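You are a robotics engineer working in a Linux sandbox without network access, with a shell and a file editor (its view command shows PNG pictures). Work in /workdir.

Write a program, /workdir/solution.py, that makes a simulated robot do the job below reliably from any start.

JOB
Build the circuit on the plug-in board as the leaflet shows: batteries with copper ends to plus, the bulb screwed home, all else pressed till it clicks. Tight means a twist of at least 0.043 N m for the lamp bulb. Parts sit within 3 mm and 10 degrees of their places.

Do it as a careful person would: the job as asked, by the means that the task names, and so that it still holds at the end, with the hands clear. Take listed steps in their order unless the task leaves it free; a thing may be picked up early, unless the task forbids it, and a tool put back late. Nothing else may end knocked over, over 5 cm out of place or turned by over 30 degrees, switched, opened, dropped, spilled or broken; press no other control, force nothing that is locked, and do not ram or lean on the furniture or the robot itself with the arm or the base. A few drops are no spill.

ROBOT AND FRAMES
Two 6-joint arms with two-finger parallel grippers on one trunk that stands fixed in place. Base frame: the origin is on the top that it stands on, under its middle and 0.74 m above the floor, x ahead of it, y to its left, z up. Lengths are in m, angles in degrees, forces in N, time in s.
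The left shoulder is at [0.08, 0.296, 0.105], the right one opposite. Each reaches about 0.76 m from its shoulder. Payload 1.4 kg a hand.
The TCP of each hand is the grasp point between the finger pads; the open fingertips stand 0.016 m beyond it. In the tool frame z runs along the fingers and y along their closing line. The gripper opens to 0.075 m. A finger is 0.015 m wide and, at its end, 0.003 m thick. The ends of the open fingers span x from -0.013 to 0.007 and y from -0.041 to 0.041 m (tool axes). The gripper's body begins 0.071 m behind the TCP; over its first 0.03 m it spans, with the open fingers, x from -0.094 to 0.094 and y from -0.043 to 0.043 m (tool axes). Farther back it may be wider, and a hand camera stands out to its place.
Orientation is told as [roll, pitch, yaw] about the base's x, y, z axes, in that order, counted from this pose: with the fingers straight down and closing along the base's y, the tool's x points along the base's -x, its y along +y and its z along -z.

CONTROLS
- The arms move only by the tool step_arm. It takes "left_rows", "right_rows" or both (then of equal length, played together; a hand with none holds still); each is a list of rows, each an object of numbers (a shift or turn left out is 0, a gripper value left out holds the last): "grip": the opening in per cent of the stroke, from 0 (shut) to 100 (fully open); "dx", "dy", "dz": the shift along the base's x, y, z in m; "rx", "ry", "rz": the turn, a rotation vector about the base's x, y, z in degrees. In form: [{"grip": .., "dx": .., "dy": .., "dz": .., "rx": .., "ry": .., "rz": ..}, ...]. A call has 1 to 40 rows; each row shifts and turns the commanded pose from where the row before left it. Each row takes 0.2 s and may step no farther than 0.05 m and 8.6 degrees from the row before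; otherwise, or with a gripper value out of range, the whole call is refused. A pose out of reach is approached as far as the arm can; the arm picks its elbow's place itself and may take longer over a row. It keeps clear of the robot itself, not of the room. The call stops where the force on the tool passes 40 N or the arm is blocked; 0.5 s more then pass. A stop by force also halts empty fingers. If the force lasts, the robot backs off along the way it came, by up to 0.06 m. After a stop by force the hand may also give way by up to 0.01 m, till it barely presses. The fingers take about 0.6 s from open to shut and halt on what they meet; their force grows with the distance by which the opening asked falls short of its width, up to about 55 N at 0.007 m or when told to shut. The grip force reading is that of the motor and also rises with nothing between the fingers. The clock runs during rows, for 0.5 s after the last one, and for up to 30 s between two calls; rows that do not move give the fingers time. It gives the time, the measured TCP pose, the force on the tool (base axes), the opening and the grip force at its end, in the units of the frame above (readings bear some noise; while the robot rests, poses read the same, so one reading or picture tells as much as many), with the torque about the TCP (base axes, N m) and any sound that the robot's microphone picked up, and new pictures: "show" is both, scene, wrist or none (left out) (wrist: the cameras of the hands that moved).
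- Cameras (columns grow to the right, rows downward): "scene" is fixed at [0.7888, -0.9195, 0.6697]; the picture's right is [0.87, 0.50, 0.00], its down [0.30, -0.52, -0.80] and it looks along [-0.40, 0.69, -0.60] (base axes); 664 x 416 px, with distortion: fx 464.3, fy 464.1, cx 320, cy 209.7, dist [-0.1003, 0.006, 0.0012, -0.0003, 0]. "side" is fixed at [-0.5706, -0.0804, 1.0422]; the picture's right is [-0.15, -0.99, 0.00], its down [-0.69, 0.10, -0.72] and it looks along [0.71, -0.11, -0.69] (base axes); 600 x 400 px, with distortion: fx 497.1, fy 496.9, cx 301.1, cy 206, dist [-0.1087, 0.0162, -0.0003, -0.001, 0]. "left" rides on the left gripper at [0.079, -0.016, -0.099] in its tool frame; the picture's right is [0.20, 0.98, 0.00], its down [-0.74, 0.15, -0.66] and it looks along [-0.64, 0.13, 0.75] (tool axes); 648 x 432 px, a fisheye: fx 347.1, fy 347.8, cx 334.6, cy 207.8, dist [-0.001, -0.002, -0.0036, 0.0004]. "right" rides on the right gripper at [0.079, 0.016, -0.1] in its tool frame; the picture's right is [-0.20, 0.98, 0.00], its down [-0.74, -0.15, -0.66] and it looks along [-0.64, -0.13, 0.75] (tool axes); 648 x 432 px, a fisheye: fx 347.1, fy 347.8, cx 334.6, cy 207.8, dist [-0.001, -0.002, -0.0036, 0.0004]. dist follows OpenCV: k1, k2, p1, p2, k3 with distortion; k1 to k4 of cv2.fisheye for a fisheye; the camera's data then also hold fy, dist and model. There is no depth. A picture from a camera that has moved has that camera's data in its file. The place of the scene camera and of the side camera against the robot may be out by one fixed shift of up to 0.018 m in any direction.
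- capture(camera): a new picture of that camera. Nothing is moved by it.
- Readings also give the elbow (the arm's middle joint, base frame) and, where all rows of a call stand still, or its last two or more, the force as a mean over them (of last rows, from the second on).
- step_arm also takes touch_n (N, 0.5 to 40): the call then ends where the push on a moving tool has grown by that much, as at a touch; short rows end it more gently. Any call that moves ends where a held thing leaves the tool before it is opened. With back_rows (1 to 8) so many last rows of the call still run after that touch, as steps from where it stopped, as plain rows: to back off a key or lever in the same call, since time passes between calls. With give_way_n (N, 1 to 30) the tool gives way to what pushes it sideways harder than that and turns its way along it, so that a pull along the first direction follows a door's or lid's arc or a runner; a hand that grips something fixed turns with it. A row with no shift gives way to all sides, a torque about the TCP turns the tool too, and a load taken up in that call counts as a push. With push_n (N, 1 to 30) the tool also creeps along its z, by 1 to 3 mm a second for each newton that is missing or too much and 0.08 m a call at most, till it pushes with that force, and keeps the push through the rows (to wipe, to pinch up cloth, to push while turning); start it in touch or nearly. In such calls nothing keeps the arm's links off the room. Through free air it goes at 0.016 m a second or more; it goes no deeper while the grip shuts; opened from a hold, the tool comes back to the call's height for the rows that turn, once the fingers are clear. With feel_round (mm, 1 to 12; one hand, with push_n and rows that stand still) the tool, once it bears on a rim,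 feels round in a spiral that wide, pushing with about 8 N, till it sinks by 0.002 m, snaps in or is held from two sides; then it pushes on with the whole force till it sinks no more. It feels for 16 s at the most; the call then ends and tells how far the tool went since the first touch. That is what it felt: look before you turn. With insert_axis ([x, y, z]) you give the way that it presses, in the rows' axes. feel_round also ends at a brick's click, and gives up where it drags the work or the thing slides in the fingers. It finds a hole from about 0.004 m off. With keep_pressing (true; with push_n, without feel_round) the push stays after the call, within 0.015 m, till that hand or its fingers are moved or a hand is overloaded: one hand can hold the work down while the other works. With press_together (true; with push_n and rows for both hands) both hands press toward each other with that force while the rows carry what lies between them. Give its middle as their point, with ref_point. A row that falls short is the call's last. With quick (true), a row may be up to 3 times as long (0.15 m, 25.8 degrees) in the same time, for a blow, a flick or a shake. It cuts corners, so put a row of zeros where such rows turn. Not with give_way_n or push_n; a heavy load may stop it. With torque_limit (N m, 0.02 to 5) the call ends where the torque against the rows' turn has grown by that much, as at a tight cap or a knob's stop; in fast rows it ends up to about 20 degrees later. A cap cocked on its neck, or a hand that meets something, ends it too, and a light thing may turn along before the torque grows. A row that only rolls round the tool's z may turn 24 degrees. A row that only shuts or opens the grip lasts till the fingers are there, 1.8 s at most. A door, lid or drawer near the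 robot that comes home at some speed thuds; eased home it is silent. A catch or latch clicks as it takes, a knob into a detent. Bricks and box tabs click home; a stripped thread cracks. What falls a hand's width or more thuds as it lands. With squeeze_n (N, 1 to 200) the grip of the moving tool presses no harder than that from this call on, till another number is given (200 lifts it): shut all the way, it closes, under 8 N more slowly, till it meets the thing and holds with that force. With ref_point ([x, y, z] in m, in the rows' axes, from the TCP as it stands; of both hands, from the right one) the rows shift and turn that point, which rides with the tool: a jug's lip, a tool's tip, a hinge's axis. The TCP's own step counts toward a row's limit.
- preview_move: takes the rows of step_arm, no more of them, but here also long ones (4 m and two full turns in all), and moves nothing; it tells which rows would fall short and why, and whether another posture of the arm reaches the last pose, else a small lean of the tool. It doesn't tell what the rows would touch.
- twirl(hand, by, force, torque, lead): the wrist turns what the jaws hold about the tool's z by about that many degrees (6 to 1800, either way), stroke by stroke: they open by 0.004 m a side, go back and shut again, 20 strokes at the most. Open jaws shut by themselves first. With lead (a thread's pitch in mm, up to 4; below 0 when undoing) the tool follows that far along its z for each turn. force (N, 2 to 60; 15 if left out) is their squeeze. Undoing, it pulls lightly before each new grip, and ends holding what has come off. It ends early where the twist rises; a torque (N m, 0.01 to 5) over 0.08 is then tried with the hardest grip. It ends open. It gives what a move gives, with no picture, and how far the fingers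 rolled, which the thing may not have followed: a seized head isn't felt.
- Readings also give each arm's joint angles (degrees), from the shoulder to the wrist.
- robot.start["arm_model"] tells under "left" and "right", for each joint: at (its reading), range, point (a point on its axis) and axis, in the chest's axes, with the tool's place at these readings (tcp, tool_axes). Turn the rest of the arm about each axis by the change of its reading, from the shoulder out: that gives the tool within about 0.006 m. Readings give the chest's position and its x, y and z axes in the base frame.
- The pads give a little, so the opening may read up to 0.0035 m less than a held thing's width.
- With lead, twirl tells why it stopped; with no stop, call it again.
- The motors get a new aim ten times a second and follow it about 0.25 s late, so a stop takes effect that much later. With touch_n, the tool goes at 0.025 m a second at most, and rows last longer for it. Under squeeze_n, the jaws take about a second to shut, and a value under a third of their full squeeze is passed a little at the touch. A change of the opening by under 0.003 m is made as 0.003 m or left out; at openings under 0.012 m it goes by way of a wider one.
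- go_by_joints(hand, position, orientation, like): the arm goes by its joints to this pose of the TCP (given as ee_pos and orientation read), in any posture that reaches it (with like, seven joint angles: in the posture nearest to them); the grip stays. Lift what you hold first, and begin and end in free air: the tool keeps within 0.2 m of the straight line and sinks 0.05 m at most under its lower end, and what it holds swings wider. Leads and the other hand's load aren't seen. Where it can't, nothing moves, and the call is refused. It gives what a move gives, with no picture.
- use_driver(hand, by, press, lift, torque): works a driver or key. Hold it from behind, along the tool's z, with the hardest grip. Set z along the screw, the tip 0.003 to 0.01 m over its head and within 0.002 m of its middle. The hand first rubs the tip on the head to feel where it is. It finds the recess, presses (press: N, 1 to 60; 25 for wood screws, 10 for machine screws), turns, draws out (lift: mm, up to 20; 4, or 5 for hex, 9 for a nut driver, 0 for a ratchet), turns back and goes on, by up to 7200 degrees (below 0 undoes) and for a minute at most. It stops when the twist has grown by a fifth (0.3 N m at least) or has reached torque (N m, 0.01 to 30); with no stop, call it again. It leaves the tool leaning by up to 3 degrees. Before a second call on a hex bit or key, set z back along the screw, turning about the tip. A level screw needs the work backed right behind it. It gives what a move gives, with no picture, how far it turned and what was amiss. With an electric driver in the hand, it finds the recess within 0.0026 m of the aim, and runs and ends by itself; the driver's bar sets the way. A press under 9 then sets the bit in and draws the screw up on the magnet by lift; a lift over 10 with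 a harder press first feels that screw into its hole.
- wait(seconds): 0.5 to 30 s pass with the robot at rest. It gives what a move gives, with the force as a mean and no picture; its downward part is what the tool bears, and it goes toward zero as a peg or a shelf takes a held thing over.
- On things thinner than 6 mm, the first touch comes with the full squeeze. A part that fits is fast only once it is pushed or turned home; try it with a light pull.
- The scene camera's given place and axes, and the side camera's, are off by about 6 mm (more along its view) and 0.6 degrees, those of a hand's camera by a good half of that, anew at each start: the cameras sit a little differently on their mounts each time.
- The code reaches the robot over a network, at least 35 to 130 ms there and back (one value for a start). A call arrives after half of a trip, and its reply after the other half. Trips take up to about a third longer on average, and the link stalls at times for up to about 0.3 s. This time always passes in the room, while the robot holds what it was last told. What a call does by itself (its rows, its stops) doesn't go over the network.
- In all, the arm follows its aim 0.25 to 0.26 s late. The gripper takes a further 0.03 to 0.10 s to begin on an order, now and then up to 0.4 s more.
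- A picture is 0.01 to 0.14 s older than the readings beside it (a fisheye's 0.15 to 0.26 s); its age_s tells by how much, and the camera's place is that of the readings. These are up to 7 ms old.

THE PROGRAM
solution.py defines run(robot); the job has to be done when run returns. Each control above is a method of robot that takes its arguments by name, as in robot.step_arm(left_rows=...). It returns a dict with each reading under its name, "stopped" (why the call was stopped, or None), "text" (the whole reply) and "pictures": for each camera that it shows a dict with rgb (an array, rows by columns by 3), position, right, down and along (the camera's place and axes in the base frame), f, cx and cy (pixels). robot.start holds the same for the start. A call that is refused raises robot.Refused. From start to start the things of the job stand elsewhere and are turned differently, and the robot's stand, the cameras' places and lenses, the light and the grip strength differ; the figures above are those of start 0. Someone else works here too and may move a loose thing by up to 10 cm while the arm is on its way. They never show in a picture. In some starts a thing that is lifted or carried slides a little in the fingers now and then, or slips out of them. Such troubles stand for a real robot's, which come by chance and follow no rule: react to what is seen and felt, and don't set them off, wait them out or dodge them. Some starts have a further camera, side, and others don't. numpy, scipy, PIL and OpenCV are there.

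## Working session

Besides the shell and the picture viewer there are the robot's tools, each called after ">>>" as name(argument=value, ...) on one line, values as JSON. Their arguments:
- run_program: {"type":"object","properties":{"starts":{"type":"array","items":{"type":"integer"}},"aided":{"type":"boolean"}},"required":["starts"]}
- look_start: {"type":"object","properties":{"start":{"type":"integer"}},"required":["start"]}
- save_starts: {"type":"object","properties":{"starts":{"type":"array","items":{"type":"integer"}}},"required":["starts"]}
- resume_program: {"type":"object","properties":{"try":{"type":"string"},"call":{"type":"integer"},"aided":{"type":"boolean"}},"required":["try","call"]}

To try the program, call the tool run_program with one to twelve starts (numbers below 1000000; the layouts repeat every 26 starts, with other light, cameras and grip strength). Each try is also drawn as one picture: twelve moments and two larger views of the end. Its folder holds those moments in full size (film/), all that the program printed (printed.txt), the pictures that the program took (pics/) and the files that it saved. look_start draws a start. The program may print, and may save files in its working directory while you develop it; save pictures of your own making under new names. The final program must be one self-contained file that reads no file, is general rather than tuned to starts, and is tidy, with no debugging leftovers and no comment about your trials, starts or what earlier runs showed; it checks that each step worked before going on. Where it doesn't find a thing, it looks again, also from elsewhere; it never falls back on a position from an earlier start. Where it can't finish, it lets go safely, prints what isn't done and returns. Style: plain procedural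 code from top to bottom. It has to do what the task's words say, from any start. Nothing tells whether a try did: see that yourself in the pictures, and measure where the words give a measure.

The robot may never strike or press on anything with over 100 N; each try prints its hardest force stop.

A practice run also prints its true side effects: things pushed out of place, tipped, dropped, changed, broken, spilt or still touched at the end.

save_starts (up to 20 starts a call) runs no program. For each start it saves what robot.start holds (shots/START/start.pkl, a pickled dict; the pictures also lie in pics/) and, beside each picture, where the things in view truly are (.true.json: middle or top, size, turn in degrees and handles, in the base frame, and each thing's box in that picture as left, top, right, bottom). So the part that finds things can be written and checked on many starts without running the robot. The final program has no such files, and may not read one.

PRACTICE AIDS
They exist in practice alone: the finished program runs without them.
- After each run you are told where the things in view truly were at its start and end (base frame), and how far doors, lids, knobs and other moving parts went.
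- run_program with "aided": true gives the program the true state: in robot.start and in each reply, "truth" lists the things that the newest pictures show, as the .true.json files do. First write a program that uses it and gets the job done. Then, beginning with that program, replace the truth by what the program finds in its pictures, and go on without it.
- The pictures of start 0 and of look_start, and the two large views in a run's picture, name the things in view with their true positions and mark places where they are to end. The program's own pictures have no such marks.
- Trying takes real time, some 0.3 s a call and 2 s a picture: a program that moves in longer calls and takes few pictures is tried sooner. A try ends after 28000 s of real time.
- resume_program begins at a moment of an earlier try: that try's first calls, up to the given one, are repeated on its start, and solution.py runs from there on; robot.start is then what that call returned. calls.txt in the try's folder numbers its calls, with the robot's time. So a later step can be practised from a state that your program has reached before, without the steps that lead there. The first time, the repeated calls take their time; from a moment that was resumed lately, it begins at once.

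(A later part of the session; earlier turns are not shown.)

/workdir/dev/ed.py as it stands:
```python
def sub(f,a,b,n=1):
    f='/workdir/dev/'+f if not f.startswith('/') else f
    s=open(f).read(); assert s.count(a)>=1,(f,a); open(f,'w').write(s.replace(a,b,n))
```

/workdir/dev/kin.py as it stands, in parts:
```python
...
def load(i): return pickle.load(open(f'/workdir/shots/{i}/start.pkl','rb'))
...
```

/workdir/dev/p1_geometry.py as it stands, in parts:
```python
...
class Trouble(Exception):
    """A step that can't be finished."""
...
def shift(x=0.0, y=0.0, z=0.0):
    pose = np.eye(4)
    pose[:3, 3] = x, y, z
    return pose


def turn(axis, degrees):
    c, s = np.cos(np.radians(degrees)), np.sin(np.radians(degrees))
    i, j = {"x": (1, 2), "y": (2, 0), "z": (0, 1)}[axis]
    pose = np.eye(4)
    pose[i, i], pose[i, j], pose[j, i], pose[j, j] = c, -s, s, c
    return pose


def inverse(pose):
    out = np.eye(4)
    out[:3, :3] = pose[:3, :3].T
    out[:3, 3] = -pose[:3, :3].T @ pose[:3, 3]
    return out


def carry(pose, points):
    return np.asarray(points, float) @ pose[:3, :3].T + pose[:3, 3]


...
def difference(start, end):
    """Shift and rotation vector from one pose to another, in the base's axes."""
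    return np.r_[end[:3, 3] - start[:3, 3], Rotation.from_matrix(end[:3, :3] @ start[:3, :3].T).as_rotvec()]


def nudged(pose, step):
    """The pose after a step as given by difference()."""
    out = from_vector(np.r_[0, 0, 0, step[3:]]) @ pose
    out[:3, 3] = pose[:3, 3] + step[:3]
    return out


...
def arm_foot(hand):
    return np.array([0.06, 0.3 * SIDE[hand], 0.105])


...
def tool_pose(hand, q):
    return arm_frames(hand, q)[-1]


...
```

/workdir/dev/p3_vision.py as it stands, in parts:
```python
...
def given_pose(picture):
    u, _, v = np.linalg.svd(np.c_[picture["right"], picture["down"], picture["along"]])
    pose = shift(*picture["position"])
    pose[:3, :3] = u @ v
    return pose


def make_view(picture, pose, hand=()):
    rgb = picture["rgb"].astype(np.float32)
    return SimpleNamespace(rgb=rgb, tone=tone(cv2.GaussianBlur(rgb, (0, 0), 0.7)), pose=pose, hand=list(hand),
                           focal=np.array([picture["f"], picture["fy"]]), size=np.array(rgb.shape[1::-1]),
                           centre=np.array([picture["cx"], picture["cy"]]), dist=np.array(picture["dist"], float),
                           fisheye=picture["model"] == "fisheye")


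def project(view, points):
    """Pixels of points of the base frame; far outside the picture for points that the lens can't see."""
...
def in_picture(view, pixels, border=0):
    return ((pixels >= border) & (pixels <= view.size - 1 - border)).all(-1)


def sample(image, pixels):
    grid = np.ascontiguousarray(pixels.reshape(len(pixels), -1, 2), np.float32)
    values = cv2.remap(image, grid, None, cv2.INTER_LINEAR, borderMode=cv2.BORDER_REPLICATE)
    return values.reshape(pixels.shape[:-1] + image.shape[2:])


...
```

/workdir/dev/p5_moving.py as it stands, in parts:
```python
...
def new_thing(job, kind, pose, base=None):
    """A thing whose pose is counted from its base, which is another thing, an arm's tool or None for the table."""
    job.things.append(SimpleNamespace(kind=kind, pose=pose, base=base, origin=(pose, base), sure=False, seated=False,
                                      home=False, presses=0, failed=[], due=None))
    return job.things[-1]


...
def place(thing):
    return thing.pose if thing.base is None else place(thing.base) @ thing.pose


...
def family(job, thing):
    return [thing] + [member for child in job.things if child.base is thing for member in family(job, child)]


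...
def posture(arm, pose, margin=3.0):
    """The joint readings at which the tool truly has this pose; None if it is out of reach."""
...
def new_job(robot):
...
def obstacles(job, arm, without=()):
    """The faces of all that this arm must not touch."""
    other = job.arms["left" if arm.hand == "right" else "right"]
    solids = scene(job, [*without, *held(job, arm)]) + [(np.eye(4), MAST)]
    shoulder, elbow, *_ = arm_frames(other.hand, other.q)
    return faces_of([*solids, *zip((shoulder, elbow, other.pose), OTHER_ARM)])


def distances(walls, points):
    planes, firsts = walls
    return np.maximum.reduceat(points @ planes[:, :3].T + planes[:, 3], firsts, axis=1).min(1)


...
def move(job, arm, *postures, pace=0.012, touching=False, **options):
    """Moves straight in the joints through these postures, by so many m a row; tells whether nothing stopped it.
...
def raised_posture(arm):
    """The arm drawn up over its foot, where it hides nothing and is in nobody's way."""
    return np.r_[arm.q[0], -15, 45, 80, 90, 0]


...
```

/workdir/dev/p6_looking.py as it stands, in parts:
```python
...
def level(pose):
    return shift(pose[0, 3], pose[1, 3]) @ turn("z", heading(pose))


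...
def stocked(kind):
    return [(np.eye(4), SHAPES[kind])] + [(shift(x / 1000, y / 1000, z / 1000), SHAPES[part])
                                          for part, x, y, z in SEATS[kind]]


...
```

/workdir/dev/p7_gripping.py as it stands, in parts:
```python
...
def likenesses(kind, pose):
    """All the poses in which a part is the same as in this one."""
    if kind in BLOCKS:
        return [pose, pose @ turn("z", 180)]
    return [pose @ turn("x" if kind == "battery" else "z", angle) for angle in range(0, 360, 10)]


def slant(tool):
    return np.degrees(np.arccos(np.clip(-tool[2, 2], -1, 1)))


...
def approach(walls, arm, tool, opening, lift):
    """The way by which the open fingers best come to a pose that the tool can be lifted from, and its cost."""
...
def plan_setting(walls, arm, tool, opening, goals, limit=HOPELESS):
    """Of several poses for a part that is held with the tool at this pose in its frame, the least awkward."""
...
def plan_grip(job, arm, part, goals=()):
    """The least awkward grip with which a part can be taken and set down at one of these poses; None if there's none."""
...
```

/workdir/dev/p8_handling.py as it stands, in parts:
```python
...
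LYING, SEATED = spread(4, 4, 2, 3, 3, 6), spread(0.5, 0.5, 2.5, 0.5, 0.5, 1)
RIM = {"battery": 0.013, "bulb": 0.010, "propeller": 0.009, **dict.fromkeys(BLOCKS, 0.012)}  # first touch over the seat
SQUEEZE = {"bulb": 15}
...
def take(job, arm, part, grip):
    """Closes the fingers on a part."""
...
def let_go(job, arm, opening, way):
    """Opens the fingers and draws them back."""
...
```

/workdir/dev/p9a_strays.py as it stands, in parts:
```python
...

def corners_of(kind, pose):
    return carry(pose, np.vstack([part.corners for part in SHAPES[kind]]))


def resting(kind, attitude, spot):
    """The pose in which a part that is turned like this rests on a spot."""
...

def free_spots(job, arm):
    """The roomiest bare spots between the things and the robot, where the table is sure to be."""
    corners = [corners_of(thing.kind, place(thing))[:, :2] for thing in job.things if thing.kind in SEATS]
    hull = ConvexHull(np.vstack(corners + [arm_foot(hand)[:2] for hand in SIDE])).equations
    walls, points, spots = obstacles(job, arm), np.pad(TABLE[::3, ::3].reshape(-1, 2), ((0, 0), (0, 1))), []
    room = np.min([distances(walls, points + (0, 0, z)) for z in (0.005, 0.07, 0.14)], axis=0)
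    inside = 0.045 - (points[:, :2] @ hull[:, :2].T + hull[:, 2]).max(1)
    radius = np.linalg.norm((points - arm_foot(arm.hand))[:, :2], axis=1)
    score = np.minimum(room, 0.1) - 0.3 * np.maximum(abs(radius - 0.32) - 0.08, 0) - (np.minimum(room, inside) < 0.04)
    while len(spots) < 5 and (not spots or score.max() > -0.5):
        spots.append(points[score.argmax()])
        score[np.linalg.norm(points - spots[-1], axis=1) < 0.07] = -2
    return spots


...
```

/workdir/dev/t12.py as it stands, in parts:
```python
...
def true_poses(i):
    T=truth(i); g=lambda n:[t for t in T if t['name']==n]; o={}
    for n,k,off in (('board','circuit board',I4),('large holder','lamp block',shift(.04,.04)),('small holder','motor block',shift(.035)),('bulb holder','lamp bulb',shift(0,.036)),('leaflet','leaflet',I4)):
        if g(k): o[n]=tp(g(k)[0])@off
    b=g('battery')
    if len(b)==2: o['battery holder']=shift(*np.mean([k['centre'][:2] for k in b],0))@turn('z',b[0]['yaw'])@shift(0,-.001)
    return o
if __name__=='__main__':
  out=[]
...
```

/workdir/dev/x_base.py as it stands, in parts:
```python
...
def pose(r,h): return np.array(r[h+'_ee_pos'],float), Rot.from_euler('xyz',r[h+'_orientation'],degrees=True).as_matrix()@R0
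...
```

```bash
cd /workdir/dev && cat > t19.py <<'EOF'
from t12 import *
class R: pass
def fake(i):
    r=R(); r.start=load(i); job=new_job(r); TP=true_poses(i); job.board=new_thing(job,'board',TP['board'])
    arm=job.arms['left' if TP['board'][1,3]>0 else 'right']
    for a in job.arms.values(): a.q=raised_posture(a); a.pose=tool_pose(a.hand,a.q)
    new_thing(job,'leaflet',TP['leaflet'] if 'leaflet' in TP else TP['board']@shift(0,.26))
    for k in SEATS:
        if SEATS[k]:
            h=new_thing(job,k,TP[k])
            for (o,_),(p,*_) in zip(stocked(k)[1:],SEATS[k]): new_thing(job,p,o,h)
    return job,arm
G=[('battery',-12,69,33.4),('battery',-74,69,33.4),('switch',68,69,22),('lamp',48,23,22),('link',-48,23,22),('link',48,-23,22),('motor',-48,-23,22),('buzzer',48,-69,22),('link',-48,-69,22),('bulb',48,23,48),('propeller',-48,-23,69)]
if __name__=='__main__':
  for i in range(int(sys.argv[1]),26,2):
    job,arm=fake(i); s='%2d'%i; t0=time.time()
    for k,*g in G:
        g=job.board.pose@shift(*np.array(g)/1e3); goals=likenesses(k,g)
        o=[(b,p) for p in job.things if p.kind==k and not p.home and (b:=plan_grip(job,arm,p,goals))]
        if not o: s+=' %s NONE '%k[:3]; continue
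        b,p=min(o,key=lambda x:x[0].cost); w=obstacles(job,arm,[p]); st=plan_setting(w,arm,b.tool,b.opening,goals)
        s+=' %s %2.0f/%2.0f%s'%(k[:3],slant(place(p)@b.tool),slant(st.goal@b.tool),'L' if b.width>.04 else ' ')
        if k=='battery' or b.berth<.012: s+='b%2.0f c%3.0f'%(b.berth*1e3,b.cost)
        put(p,st.goal,job.board); p.home=True
    print(s,'%.0fs'%(time.time()-t0),flush=True)
EOF
head -20 t12.py; cat ed.py; cat dv.py | head -60; (python t19.py 0 > /tmp/a0.txt 2>&1 &) ; python t19.py 1 > /tmp/a1.txt 2>&1; sleep 5; cat /tmp/a0.txt /tmp/a1.txt | sort -n
```

```text
from dv import *
from kin import truth,load
import sys
def tp(t,z=0): return shift(*t['centre'][:2],z)@turn('z',t['yaw'])
def members(n): return [(I4,SHAPES[n])]+[(shift(x/1e3,y/1e3,z/1e3),SHAPES[k]) for k,x,y,z in SEATS[n]]
def true_poses(i):
    T=truth(i); g=lambda n:[t for t in T if t['name']==n]; o={}
    for n,k,off in (('board','circuit board',I4),('large holder','lamp block',shift(.04,.04)),('small holder','motor block',shift(.035)),('bulb holder','lamp bulb',shift(0,.036)),('leaflet','leaflet',I4)):
        if g(k): o[n]=tp(g(k)[0])@off
    b=g('battery')
    if len(b)==2: o['battery holder']=shift(*np.mean([k['centre'][:2] for k in b],0))@turn('z',b[0]['yaw'])@shift(0,-.001)
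    return o
if __name__=='__main__':
  out=[]
  for i in range(int(sys.argv[1]),26,2):
    st=load(i); TP=true_poses(i)
    for c in ('scene','side','left','right'):
        p=st['pictures'][c]; v=make_view(p,given_pose(p))
        for n in SEATS:
            m=members(n); t0=time.time(); res=[]
def sub(f,a,b,n=1):
    f='/workdir/dev/'+f if not f.startswith('/') else f
    s=open(f).read(); assert s.count(a)>=1,(f,a); open(f,'w').write(s.replace(a,b,n))
# dev helpers on top of the parts
import glob,pickle,time
for f in sorted(glob.glob('/workdir/dev/p[0-9]*_*.py')): exec(compile(open(f).read(),f,'exec'))
from v import grid,lab,up,log as runlog
np.set_printoptions(precision=4,suppress=True,linewidth=170)
U=np.array([1e3,1e3,1e3,57.3,57.3,57.3])
def rpose(r,h):
    T=shift(*r[h+'_ee_pos']); T[:3,:3]=Rotation.from_euler('xyz',r[h+'_orientation'],degrees=True).as_matrix(); return T@FINGERS_DOWN
X0=np.array([2.1405,0.4502,-0.0379,0.1803,3.5667,-4.8143,0.0009,0.0006,-0.0023,0.0003,0.0041,0.0034])
def views(n,X=X0,h='right'):
    out=[]; last=None
    for nm,t,k,r in runlog(n):
        if nm!='capture' and h+'_ee_pos' in r: last=r
        if h in r.get('pictures',{}):
            p=r['pictures'][h]; T=rpose(last,h); M=inverse(T)@given_pose(p)@from_vector(X[6:]); q=joint_angles(h,T)
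            Tt=tool_pose(h,q+X[:6]); g=last[h+'_finger_gap']; v=make_view(p,Tt@M,hand_shapes(Tt,g)); v.tool=Tt;v.tag=t;v.q=q;v.M=M;v.gap=g; out.append(v)
    return out
def draw(v,group,others=(),at=None,r=None,size=450,edges=False):
    b=outline(v,group,others,spacing=2.)
    if at is None: lo,hi=(b.pixels.min(0),b.pixels.max(0)) if len(b.pixels) else (np.zeros(2),v.size); c=(lo+hi)/2; w=(hi-lo).max()/2+12
    else: c=project(v,at); w=r/np.linalg.norm(at-v.pose[:3,3])*v.focal[0]
    s=size/2/w; A=np.array([[s,0,size/2-s*c[0]],[0,s,size/2-s*c[1]]]); im=cv2.warpAffine(np.ascontiguousarray(v.rgb[:,:,::-1]).astype('u1'),A,(size,size),flags=cv2.INTER_CUBIC)
    for u in b.pixels: cv2.circle(im,tuple(np.int32((A@[*u,1])*16)),14,(255,0,255),-1,cv2.LINE_AA,4)
    return lab(im,getattr(v,'tag',''))
I4=np.eye(4)
def cost(v,T,shape,doubt,others=(),reaches=(3,2)):
    r=fit(v,T,[(I4,shape)],doubt,others,reaches); b=outline(v,[(r.pose,shape)],others,spacing=1.5)
    if len(b.points)<5: return 0,0,r.pose
    o,s=find_edges(v,b,2.5); w=np.clip((s-.15)/.3,0,1); return (w*np.minimum(o*o,2.)+(1-w)*2).sum(),len(o),r.pose
def tune(make,P,vs,T,doubt,others=(),steps=(1,.5,.25),first=(10,6,3,2)):
    P=dict(P); Ts=[fit(v,T,[(I4,make(**P))],doubt,others,first).pose for v in vs]
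    def tot(P):
        sh=make(**P); o=[cost(v,t,sh,doubt,others) for v,t in zip(vs,Ts)]; return sum(a[0] for a in o)/sum(a[1] for a in o),[a[2] for a in o]
    best,Ts=tot(P)
    for st in steps:
        for k in P:
            for sg in (1,-1):
                moved=False
                while True:
                    Q=dict(P);Q[k]+=sg*st; c,t=tot(Q)
                    if c<best-1e-4: best,P,moved=c,Q,True; tn=t
                    else: break
                if moved: Ts=tn; break
    print('%.3f'%best,P); print(np.round([to_vector(inverse(T)@t)*U for t in Ts],1)); return P,Ts
def rlog(name):
    L=pickle.load(open(glob.glob(f'/workdir/runs/{name}*/log.pkl')[0] if '/' not in name else name,'rb')); return L
def rviews(name):
    """index -> view as the program believed it"""
    L=rlog(name); out={}; last=pickle.load(open(glob.glob(f'/workdir/runs/{name}*/start.pkl')[0],'rb'))
    for i,(n,st,kw,r,sn) in enumerate(L):
        if 'right_ee_pos' in r: last=r
        if sn is None: continue
        for c,p in (r.get('pictures') or {}).items():
            p=dict(p,rgb=cv2.imdecode(p['rgb'],1))
            if c in SIDE:
                q=joint_angles(c,read_tool(last,c)); T=true_tool(c,q,sn['errors'][c]); g=last[c+'_finger_gap']
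                v=make_view(p,T@sn['mount'][c]@from_vector(sn['errors'][c][8:14]),hand_shapes(T,g)); v.tool=T; v.q=q; v.gap=g
            else: v=make_view(p,sn['cameras'][c])
            v.tag='%d %s'%(i+1,st.replace('look<','').replace('w<','')[:40]); v.before=sn['things']; v.after=L[i+1][4]['things']; v.cam=c; out[i+1]=v
    return out
 0 bat 32/25 b15 c 55 bat 38/30 b20 c 69 swi 15/15  lam  5/ 5  lin  0/ 0  lin 15/15  mot  0/ 0  buz  0/ 0  lin 30/30  bul  0/ 0  pro  0/ 0  5s
 1 bat 55/45 b17 c112 bat 55/55 b 8 c142 swi 10/10  lam  0/ 0  lin  0/ 0  lin 10/10  mot  0/ 0  buz  0/ 0  lin 20/20  bul  0/ 0  pro  0/ 0  5s
 2 bat 57/55 b 1 c190 bat NONE  swi 15/15  lam  5/ 5  lin  0/ 0  lin 15/15  mot  5/ 5  buz  0/ 0  lin 30/30  bul  0/ 0  pro  0/ 0  4s
 3 bat 41/30 b14 c 82 bat 50/25 b 5 c137 swi 15/15  lam  5/ 5  lin  0/ 0  lin 10/10  mot  0/ 0  buz  0/ 0  lin 25/25  bul  0/ 0  pro  0/ 0  4s
 4 bat 48/40 b 4 c150 bat 52/48 b 4 c176 swi 10/10  lam  0/ 0  lin  0/ 0  lin  5/ 5  mot  0/ 0  buz  0/ 0  lin 20/20  bul  5/ 5  pro  0/ 0  4s
 5 bat 54/40 b 1 c172 bat NONE  swi 20/20  lam 10/10  lin  0/ 0  lin 10/10  mot 10/10  buz  0/ 0  lin 25/25  bul  0/ 0  pro  0/ 0  4s
 6 bat 52/45 b19 c 98 bat 47/45 b 4 c145 swi 10/10  lam  0/ 0  lin  0/ 0  lin  5/ 5  mot  0/ 0  buz  0/ 0  lin 20/20  bul  0/ 0  pro  0/ 0  5s
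 7 bat 41/40 b17 c 63 bat 45/35 b15 c 91 swi  5/ 5  lam  0/ 0  lin  0/ 0  lin  0/ 0  mot  0/ 0  buz  0/ 0  lin 15/15  bul  0/ 0  pro  0/ 0  5s
 8 bat 22/20 b36 c 34 bat 27/25 b21 c 44 swi 10/10  lam  0/ 0  lin  0/ 0  lin  5/ 5  mot  0/ 0  buz  0/ 0  lin 20/20  bul  0/ 0  pro  0/ 0  3s
 9 bat 52/45 b24 c 94 bat 45/35 b13 c104 swi 15/15  lam  5/ 5  lin  0/ 0  lin 10/10  mot  0/ 0  buz  0/ 0  lin 25/25  bul  0/ 0  pro  0/ 0  4s
10 bat 33/15 b25 c 58 bat 45/ 7 b18 c 76 swi 10/10  lam  0/ 0  lin  0/ 0  lin  5/ 5  mot  0/ 0  buz  0/ 0  lin 20/20  bul  0/ 0  pro 15/15  6s
11 bat 52/45 b24 c 94 bat 57/45 b19 c112 swi 10/10  lam  0/ 0  lin  0/ 0  lin 10/10  mot  0/ 0  buz  0/ 0  lin 25/25  bul  5/ 5  pro  0/ 0  4s
12 bat 40/21 b15 c 76 bat 42/35 b13 c 91 swi 20/20  lam  5/ 5  lin  0/ 0  lin 10/10  mot  0/ 0  buz  0/ 0  lin 25/25  bul  0/ 0  pro  0/ 0  4s
13 bat  0/ 0 b35 c  5 bat  0/ 0 b23 c  7 swi 20/20  lam  0/ 0  lin  0/ 0  lin  0/ 0  mot  5/ 5  buz  0/ 0  lin  0/ 0L bul 25/25  pro 30/30  2s
14 bat  5/ 5 b67 c 10 bat 10/ 0 b64 c 13 swi  0/ 0  lam  0/ 0  lin  0/ 0  lin  0/ 0  mot  0/ 0  buz  0/ 0  lin  0/ 0  bul  0/ 0  pro  0/ 0  3s
15 bat 41/30 b15 c 79 bat 36/36 b13 c 85 swi 15/15  lam  0/ 0  lin  0/ 0  lin  5/ 5  mot  5/ 5  buz  0/ 0  lin 15/15  bul  0/ 0  pro  0/ 0  5s
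16 bat  0/ 0 b35 c  4 bat  5/ 5 b16 c 12 swi  0/ 0  lam  0/ 0  lin  0/ 0  lin  0/ 0  mot 25/25  buz 15/15  lin 10/10  bul 45/45  pro 50/50  1s
17 bat 52/45 b24 c102 bat 54/40 b 2 c173 swi 10/10  lam  0/ 0  lin  0/ 0  lin  5/ 5  mot  0/ 0  buz  0/ 0  lin 15/15  bul  0/ 0  pro  0/ 0  5s
18 bat 45/ 5 b21 c 73 bat 55/ 7 b13 c110 swi 10/10  lam  0/ 0  lin  0/ 0  lin  5/ 5  mot  0/ 0  buz  0/ 0  lin 15/15  bul  0/ 0  pro  0/ 0  5s
19 bat  5/ 5 b72 c  9 bat  5/ 5 b49 c  9 swi 30/30  lam 15/15  lin  0/ 0  lin 30/30  mot  0/ 0  buz  0/ 0  lin 45/45  bul  0/ 0  pro  0/ 0  2s
20 bat 51/40 b31 c 99 bat 57/40 b25 c117 swi 15/15  lam  0/ 0  lin  0/ 0  lin  5/ 5  mot  0/ 0  buz  0/ 0  lin 20/20  bul  0/ 0  pro  0/ 0  4s
21 bat 38/35 b14 c 66 bat 32/25 b15 c 71 swi 15/15  lam  5/ 5  lin  0/ 0  lin 10/10  mot 15/15  buz  0/ 0  lin 25/25  bul  5/ 5  pro  0/ 0  4s
22 bat  0/ 0 b43 c  2 bat 10/10 b45 c 21 swi  0/ 0  lam  0/ 0  lin  0/ 0  lin  0/ 0  mot 20/20  buz 10/10  lin  5/ 5  bul 40/40  pro 40/40  2s
23 bat 27/25 b49 c 42 bat 31/30 b53 c 54 swi 10/10  lam  0/ 0  lin  0/ 0  lin  5/ 5  mot  0/ 0  buz  0/ 0  lin 20/20  bul  0/ 0  pro  0/ 0  5s
24 bat NONE  bat NONE  swi 20/20  lam  5/ 5  lin  0/ 0  lin 15/15  mot  0/ 0  buz  0/ 0  lin 30/30  bul  0/ 0  pro  0/ 0  3s
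25 bat 38/25 b17 c 73 bat 45/30 b19 c 87 swi 15/15  lam  0/ 0  lin  0/ 0  lin 10/10  mot  0/ 0  buz  0/ 0  lin 25/25  bul  0/ 0  pro  0/ 0  4s
```

```bash
cd /workdir/dev && cat > p9b_room.py <<'EOF'


# ---------------------------------------------------------------- making room for the hand

def berth_at(job, arm, parts, goals):
    """The least room that the hand's body has at any of these parts."""
    return min(min(grip.berth, BERTH) if (grip := plan_grip(job, arm, part, goals)) else 0.0 for part in parts)


def can_slide(job, arm, holder, goal):
    """Tells whether a holder can be pushed straight to a pose without meeting anything or leaving the table."""
    walls, rim = obstacles(job, arm, family(job, holder)), corners_of(holder.kind, np.eye(4)) * (1, 1, 0) + (0, 0, 0.01)
    rim = np.linspace(rim[:, None], rim[None], 12).reshape(-1, 3)
    rooms_left = [distances(walls, carry(nudged(holder.pose, share * difference(holder.pose, goal)), rim)).min()
                  for share in np.linspace(0, 1, 6)]
    return (min(rooms_left[1:]) > min(rooms_left[0] - 0.001, 0.012) and on_table(job, goal[None, :3, 3])[0] > 0
            and np.linalg.norm((goal[:3, 3] - arm_foot(arm.hand))[:2]) > 0.2)


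def handle(job, arm, holder, goal):
    """The block and the grip by which a holder is best dragged to a pose; None if there's none."""
    start, plans = holder.pose, []
    for block in family(job, holder)[1:]:
        if grip := plan_grip(job, arm, block):
            holder.pose = goal
            setting = approach(obstacles(job, arm, [block]), arm, place(block) @ grip.tool, grip.opening, 0.012)
            holder.pose = start
            plans += [(grip.cost + setting.cost, block, grip)] if setting else []
    return min(plans, key=lambda plan: plan[0])[1:] if plans else None


def drag(job, arm, holder, goal):
    """Drags a holder over the table to a pose."""
    plan = handle(job, arm, holder, goal)
    if plan is None:
        raise Trouble(f"the {holder.kind} can't be dragged")
    block, grip = plan
    take(job, arm, block, grip)
    tool, way = inverse(holder.pose) @ arm.pose, difference(level(holder.pose), level(goal))
    try:
        move(job, arm, *(posture(arm, nudged(holder.pose, share * way) @ tool, -2.0) for share in np.linspace(0.1, 1, 10)))
    finally:
        holder.pose, holder.sure = level(arm.pose @ inverse(tool)), False
        block.pose, block.base = block.origin
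        let_go(job, arm, grip.opening, grip.way)


def make_room(job, arm, parts, goals):
    """Drags aside a holder whose blocks would be in the hand's way at these parts; tells whether it did."""
    best, least = None, berth_at(job, arm, parts, goals) + 0.003
    holders = [thing for thing in job.things if any(part.kind in BLOCKS for part in family(job, thing)[1:])
               and thing is not job.board]
    for distance, holder, direction in product((0.035, 0.06, 0.09), holders, range(0, 360, 30)):
        if least >= BERTH - 0.001:
            break
        start, goal = holder.pose, shift(*carry(turn("z", direction), (distance, 0, 0))) @ holder.pose
        if can_slide(job, arm, holder, goal):
            holder.pose = goal
            berth = berth_at(job, arm, parts, goals)
            holder.pose = start
            if berth > least and handle(job, arm, holder, goal):
                best, least = (holder, goal), berth + 0.001
    if best:
        holder, goal = best
        holder.due = holder.pose if holder.due is None else holder.due
        drag(job, arm, holder, goal)
    return bool(best)
EOF
git mv 2>/dev/null; mv p9b_job.py p9c_job.py
python - <<'EOF'
from ed import sub
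sub('p9a_strays.py','''def corners_of(kind, pose):
    return carry(pose, np.vstack([part.corners for part in SHAPES[kind]]))


''','')
sub('p9a_strays.py','''def free_spots(job, arm):
    """The roomiest bare spots between the things and the robot, where the table is sure to be."""
    corners = [corners_of(thing.kind, place(thing))[:, :2] for thing in job.things if thing.kind in SEATS]
    hull = ConvexHull(np.vstack(corners + [arm_foot(hand)[:2] for hand in SIDE])).equations
    walls,''','''def on_table(job, points):
    """How far points lie within the space between the things and the robot, where the table is sure to be."""
    corners = [corners_of(thing.kind, place(thing))[:, :2] for thing in job.things if thing.kind in SEATS]
    hull = ConvexHull(np.vstack(corners + [arm_foot(hand)[:2] for hand in SIDE])).equations
    return -(points[:, :2] @ hull[:, :2].T + hull[:, 2]).max(1)


def free_spots(job, arm):
    """The roomiest bare spots of the table."""
    walls,''')
sub('p9a_strays.py','''    inside = 0.045 - (points[:, :2] @ hull[:, :2].T + hull[:, 2]).max(1)
''','''    inside = 0.045 + on_table(job, points)
''')
EOF
cat > t49.py <<'EOF'
from t19 import *
def drag(job,arm,holder,goal):
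    b,g=handle(job,arm,holder,goal); d=(goal-holder.pose)[:2,3]
    print('   drag',holder.kind,'%.0f mm dir %.0f by %s slant %.0f'%(np.hypot(*d)*1e3,np.degrees(np.arctan2(d[1],d[0]))%360,b.kind,slant(place(b)@g.tool)),end=''); holder.pose=goal
import dv; make_room.__globals__['drag']=drag
for i in map(int,sys.argv[1:]):
    job,arm=fake(i); t0=time.time(); print(i,end=' ')
    for k,*g in G[:2]:
        goals=likenesses(k,job.board.pose@shift(*np.array(g)/1e3)); parts=[p for p in job.things if p.kind==k and not p.home]
        o=[(b,p) for p in parts if (b:=plan_grip(job,arm,p,goals))]
        if not o or min(o,key=lambda x:x[0].cost)[0].berth<.011: make_room(job,arm,parts,goals); o=[(b,p) for p in parts if (b:=plan_grip(job,arm,p,goals))]
        if not o: print(' NONE',end=''); continue
        b,p=min(o,key=lambda x:x[0].cost); st=plan_setting(obstacles(job,arm,[p]),arm,b.tool,b.opening,goals)
        print(' | %2.0f/%2.0f b%2.0f c%3.0f'%(slant(place(p)@b.tool),slant(st.goal@b.tool),b.berth*1e3,b.cost),end=''); put(p,st.goal,job.board); p.home=True
    print(' %.0fs'%(time.time()-t0),flush=True)
EOF
(python t49.py 1 2 3 4 > /tmp/a0.txt 2>&1 &) ; python t49.py 5 6 17 24 > /tmp/a1.txt 2>&1; sleep 15; cat /tmp/a0.txt /tmp/a1.txt
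```

```text
1  | 55/45 b17 c112   drag large holder 35 mm dir 180 by lamp slant 0 | 52/45 b19 c100 9s
2    drag large holder 60 mm dir 210 by lamp slant 5 | 53/50 b14 c120 | 60/45 b17 c124 23s
3  | 41/30 b14 c 82   drag large holder 35 mm dir 0 by lamp slant 5 | 50/25 b15 c100 4s
4    drag large holder 90 mm dir 240 by lamp slant 0 | 45/45 b17 c 69 | 45/50 b33 c 92 49s
5  | 54/40 b 1 c172 NONE 35s
6  | 52/45 b19 c 98   drag large holder 35 mm dir 180 by lamp slant 0 | 50/50 b16 c 89 8s
17  | 52/45 b24 c102   drag large holder 35 mm dir 210 by lamp slant 0 | 54/40 b15 c123 10s
24    drag large holder 90 mm dir 210 by lamp slant 5 | 51/50 b11 c106   drag small holder 35 mm dir 60 by motor slant 0 | 60/45 b 6 c188 75s
```

```bash
cd /workdir/dev && cat > t50.py <<'EOF'
from t19 import *
def top(job,arm,S=620,tag=''):
    im=np.full((520,520,3),255,'u1')
    def px(p): return np.int32(np.c_[260-(p[:,1]+.3)*S, 500-(p[:,0]+.02)*S])
    for t in job.things:
        for part in SHAPES[t.kind]:
            if not part.printed: cv2.fillConvexPoly(im,cv2.convexHull(px(carry(place(t),part.corners))),tuple(int(c*.9) for c in COLOURS[part.colour][::-1]))
    c=px(arm_foot(arm.hand)[None])[0]
    for r in (.03,.5,.6,.7): cv2.circle(im,tuple(map(int,c)),int(r*S),(0,0,255),1)
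    return lab(im,tag)
if __name__=='__main__':
    ims=[top(*fake(int(i)),tag=i) for i in sys.argv[1:]]
    cv2.imwrite('/workdir/v/a.jpg',np.hstack(ims))
EOF
python t50.py 5 24 4
```

```text
(no output)
```

View /workdir/v/a.jpg

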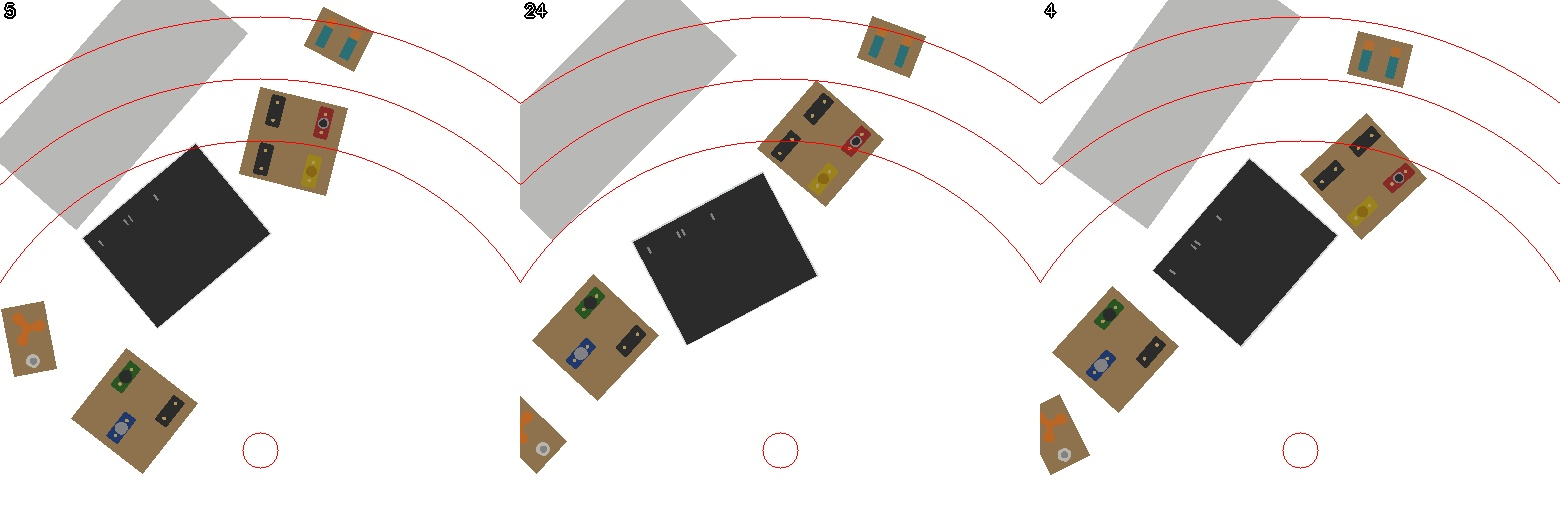

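```bash
cd /workdir/dev && cat > t51.py <<'EOF'
from t19 import *
ims=[]
for i in map(int,sys.argv[1:]):
    st=load(i); S=260
    X,Y=np.meshgrid(np.linspace(1.1,-.4,390),np.linspace(1.1,-1.1,572),indexing='ij')
    row=[]
    for c in ('scene',):
        p=st['pictures'][c]; v=make_view(p,given_pose(p)); px=project(v,np.dstack([X,Y,0*X]))
        im=np.uint8(sample(v.rgb,px)*in_picture(v,px)[...,None])[:,:,::-1].copy()
        for x in np.arange(0,1.1,.5): cv2.line(im,(0,int((1.1-x)*S)),(572,int((1.1-x)*S)),(0,0,255),1)
        for y in np.arange(-1,1.1,.5): cv2.line(im,(int((1.1-y)*S),0),(int((1.1-y)*S),390),(0,0,255),1)
        ims.append(lab(im,str(i)))
cv2.imwrite('/workdir/v/a.jpg',np.vstack([np.hstack(ims[:3]),np.hstack(ims[3:])]))
EOF
python t51.py 5 24 4 2 13 19
```

```text
(no output)
```

View /workdir/v/a.jpg

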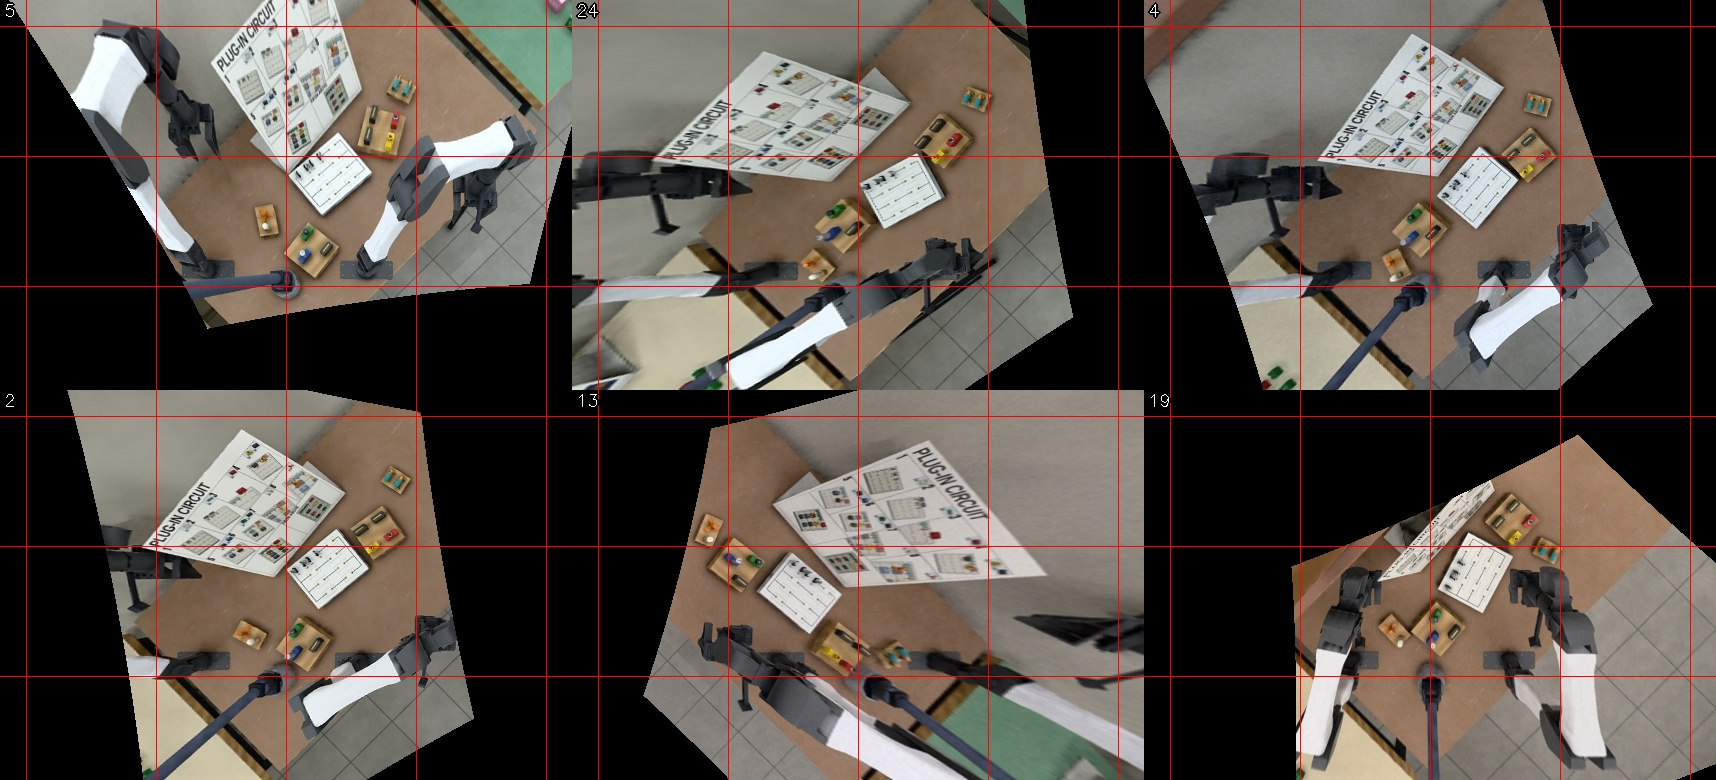

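```bash
cd /workdir/dev && python - <<'EOF'
from ed import sub
s=open('p9b_room.py').read()
a=s.index('def berth_at'); b=s.index('def can_slide'); s=s[:a]+s[b:]
a=s.index('def make_room')
s=s[:a]+'''def make_room(job, arm, parts, goals):
    """Drags aside a holder whose blocks would be in the hand's way at these parts; tells whether it did."""
    def berth_with(holder, pose):
        start, holder.pose = holder.pose, pose
        plans = [plan_grip(job, arm, part, goals) for part in parts]
        holder.pose = start
        return min(min(grip.berth, BERTH) if grip else 0.0 for grip in plans)

    for holder in [thing for thing in job.things if thing.kind in ("large holder", "small holder")]:
        wanted = berth_with(holder, shift(z=-1)) - 0.002
        if wanted < berth_with(holder, holder.pose) + 0.001:
            continue
        for distance, direction in product((0.035, 0.07, 0.1, 0.13), range(0, 360, 30)):
            goal = shift(*carry(turn("z", direction), (distance, 0, 0))) @ holder.pose
            if can_slide(job, arm, holder, goal) and berth_with(holder, goal) > wanted and handle(job, arm, holder, goal):
                holder.due = holder.pose if holder.due is None else holder.due
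                drag(job, arm, holder, goal)
                return True
    return False
'''
s=s.replace("goal[None, :3, 3])[0] > 0","goal[None, :3, 3])[0] > -0.07")
open('p9b_room.py','w').write(s)
EOF
(python t49.py 1 2 3 4 > /tmp/a0.txt 2>&1 &) ; python t49.py 5 6 17 24 > /tmp/a1.txt 2>&1; sleep 15; cat /tmp/a0.txt /tmp/a1.txt
```

```text
1  | 55/45 b17 c112   drag large holder 35 mm dir 180 by lamp slant 0 | 52/45 b19 c100 10s
2    drag large holder 70 mm dir 210 by lamp slant 5 | 57/45 b15 c110 | 60/45 b17 c124 18s
3  | 41/30 b14 c 82   drag large holder 35 mm dir 0 by lamp slant 5 | 50/25 b15 c100 5s
4    drag large holder 100 mm dir 240 by lamp slant 0 | 45/45 b23 c 69 | 45/50 b33 c 92 29s
5  | 54/40 b 1 c172 NONE 39s
6  | 52/45 b19 c 98   drag large holder 35 mm dir 180 by lamp slant 0 | 50/50 b16 c 89 10s
17  | 52/45 b24 c102   drag large holder 35 mm dir 210 by lamp slant 0 | 54/40 b15 c123 12s
24  NONE NONE 35s
```

```bash
cd /workdir/dev && cat > t52.py <<'EOF'
from t19 import *
for i in map(int,sys.argv[1:]):
    job,arm=fake(i); k,*g=G[0]; goals=likenesses(k,job.board.pose@shift(*np.array(g)/1e3)); parts=[p for p in job.things if p.kind==k]
    h=[t for t in job.things if t.kind=='large holder'][0]; P=h.pose
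    def show(tag): print(i,tag,[('%2.0f b%2.0f c%3.0f'%(slant(place(p)@b.tool),b.berth*1e3,b.cost) if (b:=plan_grip(job,arm,p,goals)) else None) for p in parts],flush=True)
    h.pose=shift(z=-1); show('none')
    for d in (.1,.13,.16):
        for a in range(180,331,30):
            h.pose=P; goal=shift(*carry(turn('z',a),(d,0,0)))@P; ok=can_slide(job,arm,h,goal); t=on_table(job,goal[None,:3,3])[0]; h.pose=goal; show('%.2f %d %s %.3f'%(d,a,ok,t))
EOF
(python t52.py 5 > /tmp/a0.txt 2>&1 &) ; python t52.py 24 > /tmp/a1.txt 2>&1; sleep 8; cat /tmp/a0.txt /tmp/a1.txt
```

```text
5 none ['50 b21 c 87', '52 b24 c 98']
5 0.10 180 False 0.053 ['50 b21 c 87', '52 b24 c 98']
5 0.10 210 False 0.008 ['50 b21 c 87', '52 b19 c 98']
5 0.10 240 True -0.018 [None, '51 b17 c100']
5 0.10 270 True -0.018 [None, '51 b18 c100']
5 0.10 300 False 0.008 [None, None]
5 0.10 330 False 0.053 [None, None]
5 0.13 180 False 0.045 ['50 b21 c 87', '52 b24 c 98']
5 0.13 210 False -0.013 ['50 b20 c 87', '52 b24 c 98']
5 0.13 240 True -0.047 ['50 b 6 c132', '52 b24 c 98']
5 0.13 270 True -0.047 ['50 b 6 c122', '52 b24 c 98']
5 0.13 300 False -0.013 [None, '52 b12 c119']
5 0.13 330 False 0.046 [None, None]
5 0.16 180 False 0.037 ['50 b21 c 87', '52 b24 c 98']
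5 0.16 210 False -0.035 ['50 b21 c 87', '52 b24 c 98']
5 0.16 240 False -0.076 ['50 b21 c 87', '52 b24 c 98']
5 0.16 270 False -0.076 ['50 b21 c 87', '52 b23 c 98']
5 0.16 300 False -0.034 [None, '52 b20 c 98']
5 0.16 330 False 0.038 [None, None]
24 none ['50 b22 c 86', '50 b22 c 91']
24 0.10 180 False 0.068 ['50 b22 c 86', '50 b17 c 91']
24 0.10 210 True 0.025 ['51 b15 c 93', '55 b11 c124']
24 0.10 240 True 0.003 [None, None]
24 0.10 270 True 0.007 [None, None]
24 0.10 300 False 0.036 [None, None]
24 0.10 330 False 0.083 ['57 b 9 c145', None]
24 0.13 180 False 0.058 ['50 b22 c 86', '50 b22 c 91']
24 0.13 210 False 0.003 ['50 b17 c 86', '51 b14 c 99']
24 0.13 240 True -0.026 ['56 b 2 c173', '50 b17 c 91']
24 0.13 270 True -0.021 [None, None]
24 0.13 300 False 0.017 [None, None]
24 0.13 330 False 0.077 [None, None]
24 0.16 180 False 0.048 ['50 b22 c 86', '50 b22 c 91']
24 0.16 210 True -0.020 ['50 b18 c 86', '50 b22 c 91']
24 0.16 240 True -0.056 ['53 b14 c107', '50 b22 c 91']
24 0.16 270 False -0.050 ['56 b 1 c176', '50 b12 c112']
24 0.16 300 False -0.003 [None, '50 b 9 c136']
24 0.16 330 False 0.063 [None, None]
```

```bash
cd /workdir/dev && python - <<'EOF'
from ed import sub
f='p9b_room.py'
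sub(f,"product((0.035, 0.07, 0.1, 0.13), range(0, 360, 30))","product((0.035, 0.07, 0.1, 0.13, 0.16), range(0, 360, 15))")
sub(f,"np.linspace(0, 1, 6)]","np.linspace(0, 1, 17)]")
sub(f,"wanted = berth_with(holder, shift(z=-1)) - 0.002","wanted = berth_with(holder, shift(z=-1)) - 0.0015")
EOF
(python t49.py 2 4 3 > /tmp/a0.txt 2>&1 &) ; python t49.py 5 24 > /tmp/a1.txt 2>&1; sleep 15; cat /tmp/a0.txt /tmp/a1.txt
```

```text
2    drag large holder 70 mm dir 210 by lamp slant 5 | 57/45 b15 c110 | 60/45 b17 c124 36s
4    drag large holder 100 mm dir 225 by lamp slant 0 | 45/45 b28 c 69 | 45/50 b33 c 92 61s
3  | 41/30 b14 c 82   drag large holder 35 mm dir 0 by lamp slant 5 | 50/25 b15 c100 5s
5    drag large holder 130 mm dir 225 by link slant 10 | 50/50 b18 c 87 | 52/45 b20 c 98 52s
24    drag large holder 130 mm dir 210 by lamp slant 5 | 50/50 b17 c 86   drag small holder 35 mm dir 45 by motor slant 0 | 57/48 b15 c156 69s
```

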